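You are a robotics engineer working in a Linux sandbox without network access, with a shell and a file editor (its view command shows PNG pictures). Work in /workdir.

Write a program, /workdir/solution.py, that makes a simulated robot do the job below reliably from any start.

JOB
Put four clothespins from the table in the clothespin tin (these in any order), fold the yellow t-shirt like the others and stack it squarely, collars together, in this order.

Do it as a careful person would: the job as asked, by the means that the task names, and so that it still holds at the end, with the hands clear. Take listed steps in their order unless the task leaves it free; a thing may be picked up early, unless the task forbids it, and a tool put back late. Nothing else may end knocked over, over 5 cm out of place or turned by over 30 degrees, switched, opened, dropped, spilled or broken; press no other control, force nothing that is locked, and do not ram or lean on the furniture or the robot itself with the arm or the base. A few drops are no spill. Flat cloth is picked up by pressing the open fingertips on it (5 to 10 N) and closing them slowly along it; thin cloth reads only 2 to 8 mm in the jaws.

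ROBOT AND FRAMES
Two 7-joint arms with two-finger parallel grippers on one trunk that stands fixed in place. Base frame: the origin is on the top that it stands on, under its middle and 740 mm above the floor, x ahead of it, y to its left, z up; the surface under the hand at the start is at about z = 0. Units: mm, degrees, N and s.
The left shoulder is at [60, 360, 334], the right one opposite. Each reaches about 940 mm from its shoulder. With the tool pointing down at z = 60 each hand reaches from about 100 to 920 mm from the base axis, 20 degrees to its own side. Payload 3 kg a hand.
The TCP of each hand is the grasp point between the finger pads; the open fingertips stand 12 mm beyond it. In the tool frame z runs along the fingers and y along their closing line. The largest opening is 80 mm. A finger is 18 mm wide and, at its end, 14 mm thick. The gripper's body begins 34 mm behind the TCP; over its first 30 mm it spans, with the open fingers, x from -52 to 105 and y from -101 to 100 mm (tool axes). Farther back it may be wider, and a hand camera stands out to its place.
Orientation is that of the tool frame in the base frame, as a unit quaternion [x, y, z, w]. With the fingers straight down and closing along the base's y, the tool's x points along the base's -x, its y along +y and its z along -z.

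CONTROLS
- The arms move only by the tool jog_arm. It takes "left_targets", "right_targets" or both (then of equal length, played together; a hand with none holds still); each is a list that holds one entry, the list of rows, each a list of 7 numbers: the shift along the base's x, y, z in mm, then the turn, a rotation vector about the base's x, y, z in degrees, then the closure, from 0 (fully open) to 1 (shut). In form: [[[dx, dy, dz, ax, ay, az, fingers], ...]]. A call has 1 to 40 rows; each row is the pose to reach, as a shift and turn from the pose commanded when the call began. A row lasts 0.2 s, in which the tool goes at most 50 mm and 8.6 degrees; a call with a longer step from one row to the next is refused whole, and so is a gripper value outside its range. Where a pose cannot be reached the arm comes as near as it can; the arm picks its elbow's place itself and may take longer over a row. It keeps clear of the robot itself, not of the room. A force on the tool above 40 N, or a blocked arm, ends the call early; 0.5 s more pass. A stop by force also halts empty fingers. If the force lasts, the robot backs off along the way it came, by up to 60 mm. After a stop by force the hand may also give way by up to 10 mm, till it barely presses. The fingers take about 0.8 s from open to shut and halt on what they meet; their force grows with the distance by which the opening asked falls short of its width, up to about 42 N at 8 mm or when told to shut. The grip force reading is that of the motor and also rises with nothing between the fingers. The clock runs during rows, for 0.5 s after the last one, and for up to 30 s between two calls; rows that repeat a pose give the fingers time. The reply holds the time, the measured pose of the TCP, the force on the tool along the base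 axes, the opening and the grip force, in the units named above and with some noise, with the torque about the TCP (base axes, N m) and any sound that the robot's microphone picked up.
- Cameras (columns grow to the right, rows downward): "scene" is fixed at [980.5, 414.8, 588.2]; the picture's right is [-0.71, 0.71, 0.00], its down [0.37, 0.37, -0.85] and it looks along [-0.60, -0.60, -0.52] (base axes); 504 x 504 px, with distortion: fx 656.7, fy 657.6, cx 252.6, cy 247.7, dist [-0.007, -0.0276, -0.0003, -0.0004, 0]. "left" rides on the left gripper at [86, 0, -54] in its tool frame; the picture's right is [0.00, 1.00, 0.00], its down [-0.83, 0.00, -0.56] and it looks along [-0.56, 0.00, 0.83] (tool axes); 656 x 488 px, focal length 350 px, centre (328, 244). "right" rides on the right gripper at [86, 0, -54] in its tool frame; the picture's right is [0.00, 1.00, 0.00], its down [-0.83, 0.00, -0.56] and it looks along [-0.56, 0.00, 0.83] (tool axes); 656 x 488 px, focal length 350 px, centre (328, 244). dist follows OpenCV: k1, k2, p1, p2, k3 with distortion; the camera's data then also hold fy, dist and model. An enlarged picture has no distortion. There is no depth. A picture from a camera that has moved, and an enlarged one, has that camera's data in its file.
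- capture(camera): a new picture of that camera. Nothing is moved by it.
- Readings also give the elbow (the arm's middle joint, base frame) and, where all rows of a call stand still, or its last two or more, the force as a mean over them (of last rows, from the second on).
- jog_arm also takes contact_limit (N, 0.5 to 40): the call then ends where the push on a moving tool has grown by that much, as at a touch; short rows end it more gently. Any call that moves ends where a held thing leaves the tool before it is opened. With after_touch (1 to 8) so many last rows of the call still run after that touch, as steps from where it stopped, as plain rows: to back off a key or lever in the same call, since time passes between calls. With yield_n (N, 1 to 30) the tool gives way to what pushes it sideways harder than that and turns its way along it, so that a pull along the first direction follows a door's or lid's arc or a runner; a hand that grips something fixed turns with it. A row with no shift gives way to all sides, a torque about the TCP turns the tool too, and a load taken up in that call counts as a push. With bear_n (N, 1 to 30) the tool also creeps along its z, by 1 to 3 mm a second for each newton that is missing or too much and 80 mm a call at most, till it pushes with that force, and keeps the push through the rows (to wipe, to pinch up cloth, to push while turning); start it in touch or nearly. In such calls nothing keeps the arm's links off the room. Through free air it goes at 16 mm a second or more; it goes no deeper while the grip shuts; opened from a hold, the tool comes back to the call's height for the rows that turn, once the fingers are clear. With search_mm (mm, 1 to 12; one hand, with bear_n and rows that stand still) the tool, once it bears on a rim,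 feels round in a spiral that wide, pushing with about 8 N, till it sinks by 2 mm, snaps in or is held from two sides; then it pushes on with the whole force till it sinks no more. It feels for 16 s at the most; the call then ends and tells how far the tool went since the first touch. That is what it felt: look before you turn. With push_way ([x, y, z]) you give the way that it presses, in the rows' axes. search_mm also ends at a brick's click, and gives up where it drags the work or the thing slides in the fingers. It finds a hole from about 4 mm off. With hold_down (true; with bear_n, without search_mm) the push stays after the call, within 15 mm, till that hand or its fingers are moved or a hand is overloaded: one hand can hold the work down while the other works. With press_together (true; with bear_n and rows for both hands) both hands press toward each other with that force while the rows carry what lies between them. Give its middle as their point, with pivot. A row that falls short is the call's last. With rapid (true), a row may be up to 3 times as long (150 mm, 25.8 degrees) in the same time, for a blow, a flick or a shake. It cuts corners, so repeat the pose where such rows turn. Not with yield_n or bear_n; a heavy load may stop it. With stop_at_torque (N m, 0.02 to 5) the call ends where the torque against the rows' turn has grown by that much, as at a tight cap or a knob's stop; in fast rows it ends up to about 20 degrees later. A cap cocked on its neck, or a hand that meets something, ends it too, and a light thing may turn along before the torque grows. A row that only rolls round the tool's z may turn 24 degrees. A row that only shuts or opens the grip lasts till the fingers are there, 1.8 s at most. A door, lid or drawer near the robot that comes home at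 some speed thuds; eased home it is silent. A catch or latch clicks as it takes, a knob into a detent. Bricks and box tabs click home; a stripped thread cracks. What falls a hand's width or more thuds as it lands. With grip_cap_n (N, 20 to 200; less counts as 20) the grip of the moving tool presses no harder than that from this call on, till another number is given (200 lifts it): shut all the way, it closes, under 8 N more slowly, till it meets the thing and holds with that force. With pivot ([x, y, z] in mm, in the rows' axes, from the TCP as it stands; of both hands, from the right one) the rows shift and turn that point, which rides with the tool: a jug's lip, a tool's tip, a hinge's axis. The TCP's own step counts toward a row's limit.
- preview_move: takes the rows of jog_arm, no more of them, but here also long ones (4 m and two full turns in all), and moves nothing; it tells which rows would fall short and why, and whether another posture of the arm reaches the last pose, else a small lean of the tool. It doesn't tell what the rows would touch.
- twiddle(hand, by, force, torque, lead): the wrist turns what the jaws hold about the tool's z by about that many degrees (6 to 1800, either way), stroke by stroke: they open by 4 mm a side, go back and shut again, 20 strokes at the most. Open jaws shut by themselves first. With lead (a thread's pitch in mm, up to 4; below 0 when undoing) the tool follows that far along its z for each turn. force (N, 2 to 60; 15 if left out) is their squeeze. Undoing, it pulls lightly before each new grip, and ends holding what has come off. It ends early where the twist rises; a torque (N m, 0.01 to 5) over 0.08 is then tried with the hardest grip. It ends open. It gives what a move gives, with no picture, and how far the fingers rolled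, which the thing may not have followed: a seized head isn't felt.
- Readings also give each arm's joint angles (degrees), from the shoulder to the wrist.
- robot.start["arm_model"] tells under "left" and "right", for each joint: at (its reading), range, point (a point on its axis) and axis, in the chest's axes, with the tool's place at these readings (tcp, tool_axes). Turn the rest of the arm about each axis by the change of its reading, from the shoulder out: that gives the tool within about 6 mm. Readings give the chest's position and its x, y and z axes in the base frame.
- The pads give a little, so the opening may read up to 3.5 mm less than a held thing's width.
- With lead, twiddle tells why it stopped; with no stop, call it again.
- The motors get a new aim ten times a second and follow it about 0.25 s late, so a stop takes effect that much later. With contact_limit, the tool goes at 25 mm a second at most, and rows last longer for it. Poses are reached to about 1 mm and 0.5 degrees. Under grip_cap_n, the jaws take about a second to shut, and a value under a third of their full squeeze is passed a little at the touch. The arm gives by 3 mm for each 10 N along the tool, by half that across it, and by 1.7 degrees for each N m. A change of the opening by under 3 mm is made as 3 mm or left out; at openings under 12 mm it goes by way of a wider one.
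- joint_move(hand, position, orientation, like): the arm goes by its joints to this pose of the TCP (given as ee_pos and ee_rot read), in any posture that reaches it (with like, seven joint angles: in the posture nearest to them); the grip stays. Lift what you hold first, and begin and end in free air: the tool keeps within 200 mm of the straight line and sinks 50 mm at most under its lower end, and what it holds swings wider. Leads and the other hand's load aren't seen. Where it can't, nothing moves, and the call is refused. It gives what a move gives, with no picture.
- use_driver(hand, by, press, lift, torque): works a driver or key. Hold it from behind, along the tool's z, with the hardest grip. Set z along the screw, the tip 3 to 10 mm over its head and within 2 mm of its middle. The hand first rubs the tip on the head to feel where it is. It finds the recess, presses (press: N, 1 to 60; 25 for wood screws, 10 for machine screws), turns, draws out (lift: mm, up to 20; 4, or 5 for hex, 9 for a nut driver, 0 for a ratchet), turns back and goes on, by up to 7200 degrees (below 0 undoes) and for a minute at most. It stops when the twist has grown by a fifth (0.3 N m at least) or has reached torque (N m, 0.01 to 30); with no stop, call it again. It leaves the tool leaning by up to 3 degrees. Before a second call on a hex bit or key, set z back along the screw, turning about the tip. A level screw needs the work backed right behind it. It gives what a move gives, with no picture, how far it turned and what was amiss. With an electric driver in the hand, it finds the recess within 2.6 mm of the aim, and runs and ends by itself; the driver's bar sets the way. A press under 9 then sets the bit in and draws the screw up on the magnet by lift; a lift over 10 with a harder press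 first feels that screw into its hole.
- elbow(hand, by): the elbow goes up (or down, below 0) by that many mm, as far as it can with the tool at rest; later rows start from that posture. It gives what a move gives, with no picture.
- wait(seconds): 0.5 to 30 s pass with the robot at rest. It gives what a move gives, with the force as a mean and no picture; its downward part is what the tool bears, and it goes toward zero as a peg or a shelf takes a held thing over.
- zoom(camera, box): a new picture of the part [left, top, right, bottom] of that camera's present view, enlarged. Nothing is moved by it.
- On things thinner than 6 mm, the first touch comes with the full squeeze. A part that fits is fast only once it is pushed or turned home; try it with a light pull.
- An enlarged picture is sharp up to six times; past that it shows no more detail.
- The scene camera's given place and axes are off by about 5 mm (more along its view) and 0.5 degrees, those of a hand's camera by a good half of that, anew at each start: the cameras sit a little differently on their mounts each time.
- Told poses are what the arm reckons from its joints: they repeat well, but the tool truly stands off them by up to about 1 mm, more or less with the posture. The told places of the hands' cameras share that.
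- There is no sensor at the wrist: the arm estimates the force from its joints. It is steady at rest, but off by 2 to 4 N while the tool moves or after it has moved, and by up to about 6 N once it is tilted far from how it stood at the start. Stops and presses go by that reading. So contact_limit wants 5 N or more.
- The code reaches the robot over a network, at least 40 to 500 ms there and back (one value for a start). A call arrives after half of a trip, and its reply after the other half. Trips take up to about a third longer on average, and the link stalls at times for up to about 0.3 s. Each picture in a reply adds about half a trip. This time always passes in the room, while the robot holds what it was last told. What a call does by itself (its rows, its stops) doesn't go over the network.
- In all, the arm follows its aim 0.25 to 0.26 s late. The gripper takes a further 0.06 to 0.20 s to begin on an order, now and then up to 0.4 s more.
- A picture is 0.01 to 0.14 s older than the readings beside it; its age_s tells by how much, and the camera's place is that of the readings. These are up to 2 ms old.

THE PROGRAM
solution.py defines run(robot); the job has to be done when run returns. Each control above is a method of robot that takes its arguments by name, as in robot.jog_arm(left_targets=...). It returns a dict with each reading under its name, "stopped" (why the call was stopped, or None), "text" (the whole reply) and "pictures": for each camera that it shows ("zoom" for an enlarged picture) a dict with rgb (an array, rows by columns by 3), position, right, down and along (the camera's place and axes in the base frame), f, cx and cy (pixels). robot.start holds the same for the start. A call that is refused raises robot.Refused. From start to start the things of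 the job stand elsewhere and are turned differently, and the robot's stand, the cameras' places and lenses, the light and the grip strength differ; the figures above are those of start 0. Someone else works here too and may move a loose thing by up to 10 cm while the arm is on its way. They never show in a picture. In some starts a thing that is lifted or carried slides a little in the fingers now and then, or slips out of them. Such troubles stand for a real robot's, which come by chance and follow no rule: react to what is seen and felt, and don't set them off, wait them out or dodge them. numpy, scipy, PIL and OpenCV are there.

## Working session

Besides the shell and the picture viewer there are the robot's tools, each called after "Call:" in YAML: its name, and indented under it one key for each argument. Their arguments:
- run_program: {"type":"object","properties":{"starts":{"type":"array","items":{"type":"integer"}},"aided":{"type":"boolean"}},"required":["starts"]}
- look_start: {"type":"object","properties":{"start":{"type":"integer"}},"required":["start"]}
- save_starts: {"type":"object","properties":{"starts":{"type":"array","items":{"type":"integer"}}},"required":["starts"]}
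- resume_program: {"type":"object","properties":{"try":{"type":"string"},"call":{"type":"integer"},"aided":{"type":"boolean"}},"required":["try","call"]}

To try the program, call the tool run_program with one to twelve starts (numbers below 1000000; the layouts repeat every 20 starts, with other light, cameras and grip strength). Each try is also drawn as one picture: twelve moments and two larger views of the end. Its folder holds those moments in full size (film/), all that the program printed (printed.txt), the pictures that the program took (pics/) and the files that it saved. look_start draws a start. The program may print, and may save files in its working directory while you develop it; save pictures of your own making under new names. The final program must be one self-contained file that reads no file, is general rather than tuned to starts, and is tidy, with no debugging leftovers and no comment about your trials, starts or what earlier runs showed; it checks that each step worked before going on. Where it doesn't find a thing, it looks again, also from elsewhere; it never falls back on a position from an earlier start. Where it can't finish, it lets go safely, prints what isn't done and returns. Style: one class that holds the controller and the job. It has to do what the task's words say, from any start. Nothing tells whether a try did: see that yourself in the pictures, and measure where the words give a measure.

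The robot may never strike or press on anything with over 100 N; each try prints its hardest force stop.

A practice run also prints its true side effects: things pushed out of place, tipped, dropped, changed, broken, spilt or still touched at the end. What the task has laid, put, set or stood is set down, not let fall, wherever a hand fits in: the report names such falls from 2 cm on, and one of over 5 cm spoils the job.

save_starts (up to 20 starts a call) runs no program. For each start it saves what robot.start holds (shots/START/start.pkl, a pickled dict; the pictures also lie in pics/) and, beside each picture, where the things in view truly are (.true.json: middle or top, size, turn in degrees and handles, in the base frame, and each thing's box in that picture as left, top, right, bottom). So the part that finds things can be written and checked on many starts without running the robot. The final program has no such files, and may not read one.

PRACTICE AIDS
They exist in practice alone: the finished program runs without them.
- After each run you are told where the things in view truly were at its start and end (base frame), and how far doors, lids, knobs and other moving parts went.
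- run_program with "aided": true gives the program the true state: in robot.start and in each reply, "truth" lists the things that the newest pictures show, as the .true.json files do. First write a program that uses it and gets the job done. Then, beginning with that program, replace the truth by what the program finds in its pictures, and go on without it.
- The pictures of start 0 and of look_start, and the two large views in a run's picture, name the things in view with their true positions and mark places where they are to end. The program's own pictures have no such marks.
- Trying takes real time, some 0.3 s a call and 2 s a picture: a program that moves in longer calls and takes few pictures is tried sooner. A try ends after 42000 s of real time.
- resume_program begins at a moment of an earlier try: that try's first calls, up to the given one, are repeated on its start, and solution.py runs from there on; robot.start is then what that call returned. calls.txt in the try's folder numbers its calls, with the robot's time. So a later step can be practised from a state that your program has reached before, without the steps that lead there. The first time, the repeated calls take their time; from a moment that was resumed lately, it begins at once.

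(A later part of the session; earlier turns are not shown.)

View /tmp/a.png

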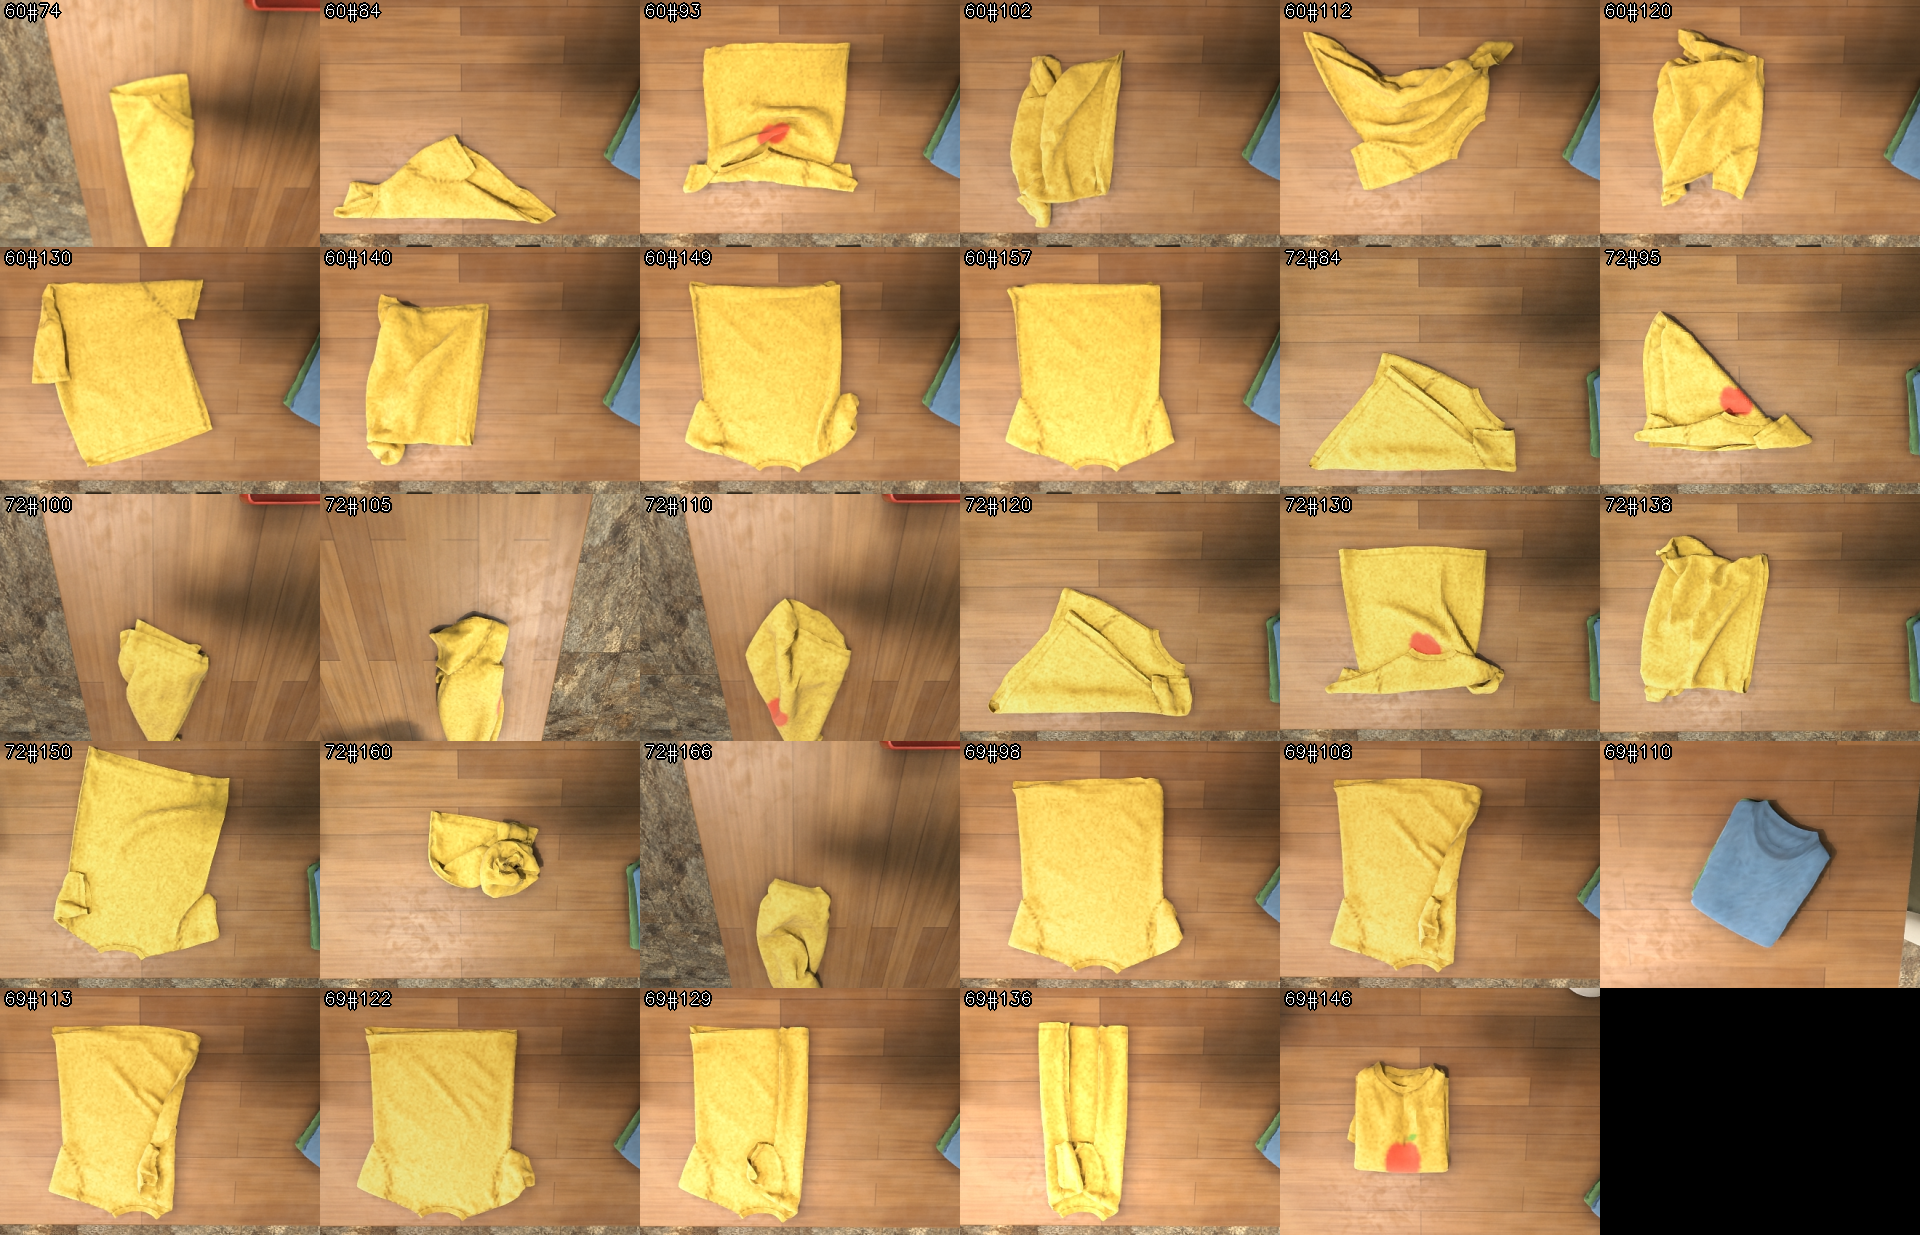

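```bash
cd /workdir; wc -l dev/job.py
```

```text
930 dev/job.py
```

```bash
cd /workdir; sed -n 1,420p dev/job.py
```

```text
"""Put the clothespins in their tin, then fold the yellow t-shirt and stack it on the pile.

Lengths are in mm and angles in degrees, in the base frame.  A hand's yaw is the heading from
its camera to its fingers; the fingers close across that heading.
"""
import cv2
import numpy as np
from scipy.interpolate import CubicHermiteSpline
from scipy.spatial.transform import Rotation

SIDE = {'left': 1, 'right': -1}
OTHER = {'left': 'right', 'right': 'left'}
SHOULDER = np.array([60.0, 360.0, 333.0])
CAMERA = np.array([86.0, 0.0, -54.0])
FINGER_ROW = 330                        # below this row a hand camera shows the fingers
TIP = 12                                # height of the TCP when the fingertips touch the table
TABLE = (130, 724, -404, 780)           # the part of the table top to work on: x and y limits
PIN = (106, 16)
TIN = (150, 85)
TIN_HEIGHT = 50
TIN_PARK = np.array([365.0, -347.0])    # where the tin waits while the shirt needs the table
PILE = (229, 189)
PILE_HEIGHT = 42
REST_JOINTS = (0, -17, 0, 143, 0, 52, -60)
# Half of the flat shirt's outline, as (way from the hem, way from the middle line).
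SHIRT = np.array([(0, 159), (250, 157), (233, 192), (313, 244), (387, 138), (427, 54), (410, 0)])


class Housework:
    """The controller of both arms and the job they do."""

    def __init__(self, robot):
        self.robot = robot
        self.now = robot.start
        self.aim = {hand: dict(self.present(hand), opening=80.0) for hand in SIDE}
        self.camera_shift = {hand: self.finger_offset(robot.start['pictures'][hand])
                             for hand in SIDE}
        self.errors = RuntimeError, robot.Refused
        self.tin = None                 # these are frames: a middle and a heading
        self.pile = None
        self.pile_home = None
        self.pile_under_shirt = None    # the pile's frame as seen from the shirt that hides it

    # ------------------------------------------------------------------ geometry

    @staticmethod
    def way(heading):
        """The unit vector in the table's plane with this heading."""
        return np.array([np.cos(np.radians(heading)), np.sin(np.radians(heading))])

    @staticmethod
    def heading(vector):
        return np.degrees(np.arctan2(vector[1], vector[0]))

    @staticmethod
    def nearest(angle, to, period=180):
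        """The angle, give or take whole periods, that lies nearest to another."""
        return to + (angle - to + period / 2) % period - period / 2

    @staticmethod
    def upright(yaw, pitch=0):
        """Fingers down; a positive pitch swings them toward the camera's side."""
        return Rotation.from_euler('ZY', [yaw, pitch + 180], degrees=True)

    def orientation(self, hand, at, yaw, pitch):
        """The tool's orientation; with no pitch given it leans as little as its reach needs."""
        if pitch is not None:
            return self.upright(yaw, pitch)
        out = np.array(at[:2]) - SHOULDER[:2] * (1, SIDE[hand])
        leans = np.radians(sorted(range(-50, 70), key=abs))
        wrist_out = np.linalg.norm(out) - 207 * np.sin(leans) - 88 * np.cos(leans)
        wrist_up = at[2] + 207 * np.cos(leans) - 88 * np.sin(leans) - SHOULDER[2]
        span = np.hypot(wrist_out, wrist_up)
        lean = leans[np.argmax((wrist_out > 170) & (span > 215) & (span < 675))]
        axis = np.array([out[1], -out[0], 0]) / np.linalg.norm(out)
        return Rotation.from_rotvec(axis * lean) * self.upright(yaw)

    # ------------------------------------------------------------------ moving

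    def place(self, hand):
        return np.array(self.now[hand + '_ee_pos'], float)

    def turn(self, hand):
        return Rotation.from_quat(self.now[hand + '_ee_rot'])

    def width(self, hand):
        return self.now[hand + '_grip_width']

    def present(self, hand):
        """The aim that keeps a hand where it is."""
        facing = self.heading(self.turn(hand).apply([0, 1, 0])) - 90
        return dict(at=self.place(hand), yaw=self.nearest(facing, -60 * SIDE[hand], 360), pitch=None)

    def jog(self, rows, **options):
        """Play rows for one hand or both; tells whether the call ran to its end."""
        targets = {hand + '_targets': [np.asarray(r, float).tolist()] for hand, r in rows.items()}
        self.now = self.robot.jog_arm(**targets, **options)
        return not self.now['stopped']

    def plan(self, legs, step):
        """The poses and openings, row by row, that lead each hand through the legs."""
        hands = [hand for hand in SIDE if any(hand in leg for leg in legs)]
        track = {hand: [(self.place(hand), self.turn(hand), self.aim[hand]['opening'])]
                 for hand in hands}
        for leg in legs:
            spans, count = {}, 1
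            for hand in hands:
                aim = self.aim[hand]
                at, turn, opening = track[hand][-1]
                swing = np.radians([0, 0, leg.get(hand, {}).get('yaw', aim['yaw']) - aim['yaw']])
                aim.update(leg.get(hand, {}))
                shift = tilt = np.zeros(3)
                if {'at', 'yaw', 'pitch'} & set(leg.get(hand, ())):
                    goal = self.orientation(hand, aim['at'], aim['yaw'], aim['pitch'])
                    shift = aim['at'] - at
                    tilt = (goal * (Rotation.from_rotvec(swing) * turn).inv()).as_rotvec()
                spans[hand] = shift, swing, tilt, aim['opening'] - opening
                spin = np.degrees(np.linalg.norm(swing + tilt))
                count = max(count, int(max(np.linalg.norm(shift) / step, spin / 8.1)) + 1)
            for hand, (shift, swing, tilt, widen) in spans.items():
                at, turn, opening = track[hand][-1]
                track[hand] += [(at + shift * t,
                                 Rotation.from_rotvec(tilt * t) * Rotation.from_rotvec(swing * t) * turn,
                                 opening + widen * t) for t in np.arange(1, count + 1) / count]
        return track

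    def move(self, *legs, step=46, **options):
        """Go through legs, each {hand: changes to its aim}; tells whether no touch ended it.

        Only a move with a contact limit may be stopped.  Any other stop, and falling short
        of the goal, is an error.
        """
        track = self.plan(legs, step)
        while len(next(iter(track.values()))) > 1:
            rows = {hand: np.array([[*(at - start), *(turn * facing.inv()).as_rotvec(degrees=True),
                                     np.clip(1 - opening / 80, 0, 1)] for at, turn, opening in rest[:40]])
                    for hand, ((start, facing, _), *rest) in track.items()}
            count = min(np.cumprod(np.linalg.norm(r[:, 3:6], axis=1) < 170).sum() for r in rows.values())
            track = {hand: poses[count:] for hand, poses in track.items()}
            ended = self.jog({hand: r[:count] for hand, r in rows.items()}, **options)
            if not ended or any(np.linalg.norm(self.place(hand) - poses[0][0]) > 20
                                for hand, poses in track.items()):
                for hand in track:
                    self.aim[hand].update(self.present(hand), pitch=self.aim[hand]['pitch'])
                if not ended and 'contact_limit' in options:
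                    return False
                raise RuntimeError('a move fell short: %s' % self.now['stopped'])
        return True

    def above(self, hand, height, **changes):
        """An aim straight over the hand's present one."""
        return dict(at=(*self.aim[hand]['at'][:2], height), **changes)

    def camera_at(self, at, pitch=30):
        """An aim that puts the hand's camera at a place; at pitch 30 it looks straight down."""
        return dict(at=at - self.upright(0, pitch).apply(CAMERA), yaw=0, pitch=pitch)

    @staticmethod
    def aside(hand, yaw=60):
        """An aim out of the other hand's way and out of its view."""
        return dict(at=(480, 380 * SIDE[hand], 270), yaw=-yaw * SIDE[hand], pitch=None)

    def withdraw(self, *hands):
        """Take hands out to their own sides, and set right an elbow that has swung over."""
        hands = [hand for hand in hands if np.linalg.norm(self.place(hand) - self.aside(hand)['at']) > 5]
        if hands:
            self.move({hand: self.aside(hand) for hand in hands})
        for hand in hands:
            if abs(self.now[hand + '_joint angles'][2]) > 25:
                self.now = self.robot.joint_move(hand=hand, position=self.now[hand + '_ee_pos'],
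                                                 orientation=self.now[hand + '_ee_rot'],
                                                 like=list(REST_JOINTS))

    def let_go(self):
        """Set down whatever the hands hold and take them clear."""
        for hand in SIDE:
            self.aim[hand].update(self.present(hand))
        holding = [hand for hand in SIDE if self.aim[hand]['opening'] == 0]
        if holding:
            shift = min(0, 620 - max(self.place(hand)[0] for hand in holding))
            self.move({hand: dict(at=self.place(hand) + (shift, 0, 0)) for hand in holding},
                      {hand: dict(at=np.minimum(self.place(hand) + (shift, 0, 0), (1e3, 1e3, 90)))
                       for hand in holding})
            self.move({hand: self.above(hand, TIP + 10) for hand in holding}, contact_limit=12)
            self.move({hand: self.above(hand, self.place(hand)[2] + 4) for hand in holding},
                      {hand: dict(opening=24) for hand in holding})
        self.move({hand: self.above(hand, max(self.place(hand)[2], 130)) for hand in SIDE})
        self.withdraw(*SIDE)

    # ------------------------------------------------------------------ seeing

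    @staticmethod
    def finger_offset(picture):
        """How far the camera sits off the fingers' middle, from their mirror line."""
        grey = np.log(cv2.GaussianBlur(picture['rgb'], (0, 0), 1.2).mean(2) + 10)
        edges = np.clip(cv2.Sobel(grey, -1, 1, 0)[345:430], -0.5, 0.5)
        shifts = np.arange(-40, 41)
        likeness = [-(edges * np.roll(edges[:, ::-1], shift, 1)).sum() for shift in shifts]
        return (shifts[np.argmax(likeness)] - 1) / 2 * 105 / picture['f']

    def look(self, hand):
        picture = dict(self.robot.capture(camera=hand)['pictures'][hand])
        picture['position'] = picture['position'] - picture['right'] * self.camera_shift[hand]
        return picture

    @staticmethod
    def from_above(picture, height, area=TABLE, cell=2):
        """The picture on a level plane: log colours, which cells it shows, and their places."""
        grid = np.stack(np.meshgrid(np.arange(area[0], area[1], cell),
                                    np.arange(area[2], area[3], cell), indexing='ij'), -1)
        rays = np.dstack([grid, np.full(grid.shape[:2], height)]) - picture['position']
        depth = np.maximum(rays @ picture['along'], 1)
        column = (picture['cx'] + picture['f'] * (rays @ picture['right']) / depth).astype('f4')
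        row = (picture['cy'] + picture['f'] * (rays @ picture['down']) / depth).astype('f4')
        seen = (column > 1) & (column < picture['rgb'].shape[1] - 2) & (row > 1) & (row < FINGER_ROW)
        rgb = cv2.remap(cv2.GaussianBlur(picture['rgb'], (0, 0), 0.7), column, row, cv2.INTER_LINEAR)
        seen &= (grid[..., 0] < TABLE[1] + 12 + height) & (grid[..., 1] > TABLE[2] - 8)
        return np.log(rgb.astype('f4') + 6), seen, grid.astype(float)

    @staticmethod
    def tints(colours, seen):
        """How much redder and how much less blue than the table's wood each cell is."""
        red, warm = colours[..., 0] - colours[..., 1], colours[..., 1] - colours[..., 2]
        wood = seen & (red > 0.08) & (red < 0.55) & (warm - red < 0.25)
        if not wood.any():
            return red - 0.25, warm - 0.3
        return red - np.median(red[wood]), warm - np.median(warm[wood])

    def yellow(self, colours, seen):
        """Which cells are yellow; where the light is glaring, a pale yellow counts."""
        red, warm = self.tints(colours, seen)
        green = np.exp(colours[..., 1])
        return ((warm - red > np.where(green > 250, 0.1, 0.22)) & ((warm > 0.12) | (green > 215))
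                & (red > -0.45) & (green > 24) & seen)

    def find_boxes(self, field, grid, size, rim, headings):
        """Rate each cell as the middle of a rectangle that is set inside its rim and clear outside."""
        cell = grid[1, 0, 0] - grid[0, 0, 0]
        reach = int((np.hypot(*size) / 2 + rim + 6) / cell)
        offsets = np.dstack(np.mgrid[-reach:reach + 1, -reach:reach + 1]) * cell
        scores = []
        for heading in headings:
            outside = np.maximum(abs(offsets @ self.way(heading)) - size[0] / 2,
                                 abs(offsets @ self.way(heading + 90)) - size[1] / 2)
            inner, outer = (np.clip((rim / 2 - abs(outside - middle)) / cell + 0.5, 0, 1)
                            for middle in (-rim / 2, rim / 2 + 1))
            kernel = (inner / inner.sum() - outer / outer.sum()).astype('f4')
            scores.append(cv2.filter2D(field.astype('f4'), -1, kernel,
                                       borderType=cv2.BORDER_CONSTANT))
        return np.max(scores, 0), np.asarray(headings)[np.argmax(scores, 0)]

    def find_box(self, field, grid, size, rim, least):
        """The middle and heading of the best such rectangle, or None if it rates too low."""
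        headings = np.arange(0, 180, 4.0)
        for _ in range(2):
            score, heading = self.find_boxes(field, grid, size, rim, headings)
            best = np.unravel_index(score.argmax(), score.shape)
            headings = heading[best] + np.arange(-3, 4.0)
        return (grid[best], heading[best]) if score[best] > least else None

    def within(self, grid, box, size, margin):
        """Which places lie in a rectangle, given by its middle and heading, or near it."""
        offsets = grid - box[0]
        return ((abs(offsets @ self.way(box[1])) < size[0] / 2 + margin)
                & (abs(offsets @ self.way(box[1] + 90)) < size[1] / 2 + margin))

    @staticmethod
    def around(middle, reach):
        return middle[0] - reach, middle[0] + reach, middle[1] - reach, middle[1] + reach

    def find_tin(self, picture, area=(200, 730, -420, 200), cell=2):
        """The tin stands where both its foot and its rim would show red in the picture."""
        red = []
        for height in (2, TIN_HEIGHT):
            colours, seen, grid = self.from_above(picture, height, area, cell)
            mask = np.uint8((self.tints(colours, seen)[0] > 0.25) & seen)
            for outline in cv2.findContours(mask, cv2.RETR_EXTERNAL, cv2.CHAIN_APPROX_SIMPLE)[0]:
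                cv2.fillConvexPoly(mask, cv2.convexHull(outline), 1)
            red.append(np.where(seen, mask, np.nan))
        tin = self.find_box(np.nan_to_num(np.fmin(*red), nan=0.5), grid, TIN, 6, 0.42)
        return tin and (tin[0], self.nearest(tin[1], self.tin[1] if self.tin else 90))

    def find_pins(self, picture, area=TABLE, cell=2, headings=np.arange(0, 180, 4.0)):
        """The middle and heading of each clothespin that lies on the table outside the tin."""
        colours, seen, grid = self.from_above(picture, PIN[1] * 0.7, area, cell)
        levels = np.uint8(colours * 45)
        levels[~seen] = np.median(levels[seen], 0)
        wood = (cv2.medianBlur(levels, 80 // cell + 1) + 0.5) / 45
        lift = colours - wood
        light = lift[..., 1] + lift[..., 2]
        headroom = np.clip(0.6 * (np.log(261) - wood[..., 1:]).sum(2), 0.12, 0.5)
        pale = np.clip(np.minimum(light, 3 * (light - 2 * lift[..., 0])) / headroom, 0, 1) * seen
        score, heading = self.find_boxes(pale, grid, PIN, 8, headings)
        score[self.within(grid, self.tin, TIN, 5)] = 0
        score[cv2.erode(np.uint8(seen), np.ones((30 // cell,) * 2)) == 0] = 0
        heap = cv2.erode(np.uint8(self.yellow(colours, seen)), np.ones((40 // cell,) * 2))
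        score[cv2.dilate(heap, np.ones((60 // cell,) * 2)) > 0] = 0
        pins = []
        while score.max() > 0.5:
            best = np.unravel_index(score.argmax(), score.shape)
            pins.append((grid[best], heading[best]))
            score[self.within(grid, pins[-1], (160, 0), 14)] = 0
        return pins

    @staticmethod
    def largest_patch(mask):
        """The largest connected part of a mask, with its holes filled."""
        mask = cv2.morphologyEx(np.uint8(mask), cv2.MORPH_CLOSE, np.ones((3, 3)))
        mask = cv2.morphologyEx(mask, cv2.MORPH_OPEN, np.ones((3, 3)))
        outlines = cv2.findContours(mask, cv2.RETR_EXTERNAL, cv2.CHAIN_APPROX_NONE)[0]
        mask[:] = 0
        if outlines:
            cv2.drawContours(mask, [max(outlines, key=cv2.contourArea)], 0, 1, cv2.FILLED)
        return mask > 0

    def find_shirt(self, picture, height=5):
        """The places that the yellow shirt covers, and whether its red print shows."""
        colours, seen, grid = self.from_above(picture, height, (130, 780, -420, 780))
        ink = (self.tints(colours, seen)[0] > 0.25) & seen & ~self.within(grid, self.tin, TIN, 45)
        mask = self.largest_patch(self.yellow(colours, seen) | ink)
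        if mask.sum() < 1500:
            raise RuntimeError('the yellow shirt is not in view')
        return grid[mask], (mask & ink).sum() > 110

    def local(self, places, frame):
        """Places as (along, across) in a frame that is given by its origin and heading."""
        return (places - frame[0]) @ np.array([self.way(frame[1]), self.way(frame[1] + 90)]).T

    def world(self, frame, along, across):
        return frame[0] + along * self.way(frame[1]) + across * self.way(frame[1] + 90)

    def rectangle(self, places, toward):
        """The tightest rectangle round places, headed within 45 degrees of a heading; its size."""
        middle, _, angle = cv2.minAreaRect(np.float32(places))
        frame = np.array(middle), self.nearest(angle, toward, 90)
        return frame, np.ptp(self.local(places, frame), axis=0)

    def find_pile(self, picture):
        """The blue shirt's middle and the heading of its collar, where its outline is notched."""
        colours, seen, grid = self.from_above(picture, PILE_HEIGHT - 8, (200, 780, -200, 780))
        blue = grid[self.largest_patch((colours[..., 2] - colours[..., 0] > 0.15) & seen)]
        if len(blue) * 4 < 0.7 * PILE[0] * PILE[1]:
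            return None
        frame, size = self.rectangle(blue, 0)
        frame = frame[0], frame[1] + 90 * (size[1] > size[0])
        along = self.local(blue, frame)[:, 0]
        collar_ahead = (along > along.max() - 16).sum() < (along < along.min() + 16).sum()
        return frame[0], self.nearest(frame[1] + 180 * (not collar_ahead), 180, 360)

    def find_hem(self, cloth):
        """Match the hem, the sides and the start of the sleeves to the cloth's outline.

        Gives the hem's middle with the heading to the collar, and a rating that is near 1
        where all of them show.
        """
        cell, reach = 5, 78
        corner = cloth.mean(0) - cell * 70
        mask = np.zeros((140, 140), 'u1')
        mask[tuple(np.clip(np.rint((cloth - corner) / cell).astype(int), 0, 139).T)] = 1
        depth = sum(cv2.distanceTransform(side, cv2.DIST_L2, 3) for side in (mask, 1 - mask))
        on_rim = np.exp(-(depth * cell / 14) ** 2)
        offsets = np.dstack(np.mgrid[-reach:reach + 1, -reach:reach + 1]) * cell

        def mean(field, weights):
            return cv2.filter2D(np.float32(field), -1, np.float32(weights / weights.sum()),
                                borderType=cv2.BORDER_CONSTANT)

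        def rate(heading):
            along, across = np.moveaxis(self.local(offsets, (0, heading)), -1, 0)
            out = np.maximum(-along, abs(across) - SHIRT[1, 1])
            sleeves = (abs(out - 35) < 25) & (abs(along - 290) < 58)
            score = (mean(on_rim, (abs(out) < 3) * np.clip(1 - along / 240, 0, 1))
                     + mean(mask, (out < -15) & (along < 240)) - 1
                     - np.sqrt(abs(mean(mask, (abs(out - 42) < 28) & (along < 190))))
                     + sum(np.minimum(mean(mask, sleeves & (across * side > 0)), 0.12)
                           for side in (1, -1)))
            return score.max(), heading, corner + cell * np.array(divmod(score.argmax(), 140))

        rough = max(map(rate, range(0, 360, 6)))[1]
        score, heading, middle = max(map(rate, rough + np.arange(-3, 4)))
        return (middle, self.nearest(heading, 0, 360)), score

    @staticmethod
    def edge(flat, at):
        """How far places reach in their first coordinate, near a value of their second."""
        return flat[abs(flat[:, 1] - at) < 6, 0].max(initial=-999)

    def flaws(self, cloth, frame):
        """By how much the spread shirt's length, sides and shoulders miss the flat outline."""
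        flat = self.local(cloth, frame)
        top = [self.edge(flat, across) - np.interp(abs(across), *SHIRT[:2:-1].T[::-1])
               for across in range(-120, 121, 10)]
        sides = [self.edge(flat[:, ::-1] * (side, 1), along) - SHIRT[1, 1]
                 for along in range(30, 171, 20) for side in (1, -1)]
        return -np.median(top), np.abs(sides).max(), np.abs(top - np.median(top)).max()

    # ------------------------------------------------------------------ clothespins

    def survey_pins(self):
        """Look down with the right hand, from elsewhere if need be; finds the tin and the pins."""
        for view in ((510, -150, 500), (450, -220, 570), (520, -20, 570)):
            self.move({'right': self.camera_at(view, 24), 'left': self.aside('left')})
            picture = self.look('right')
            tin = self.find_tin(picture)
            if tin:
                self.tin = tin
                return self.find_pins(picture)
        raise RuntimeError('the tin is not in view')

    def room_beside(self, pin, others):
        """The distance from a pin's middle to the nearest other pin."""
        along = np.linspace(-0.5, 0.5, 12)[:, None] * PIN[0]
        return min([np.linalg.norm(middle + along * self.way(heading) - pin[0], axis=1).min()
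                    for middle, heading in others] + [100])

    def lower(self, hand, height):
        """Go down gently to a height; tells whether nothing was in the way."""
        for _ in range(2):
            self.move({hand: self.above(hand, height)}, contact_limit=12)
            if self.place(hand)[2] < height + 4:
```

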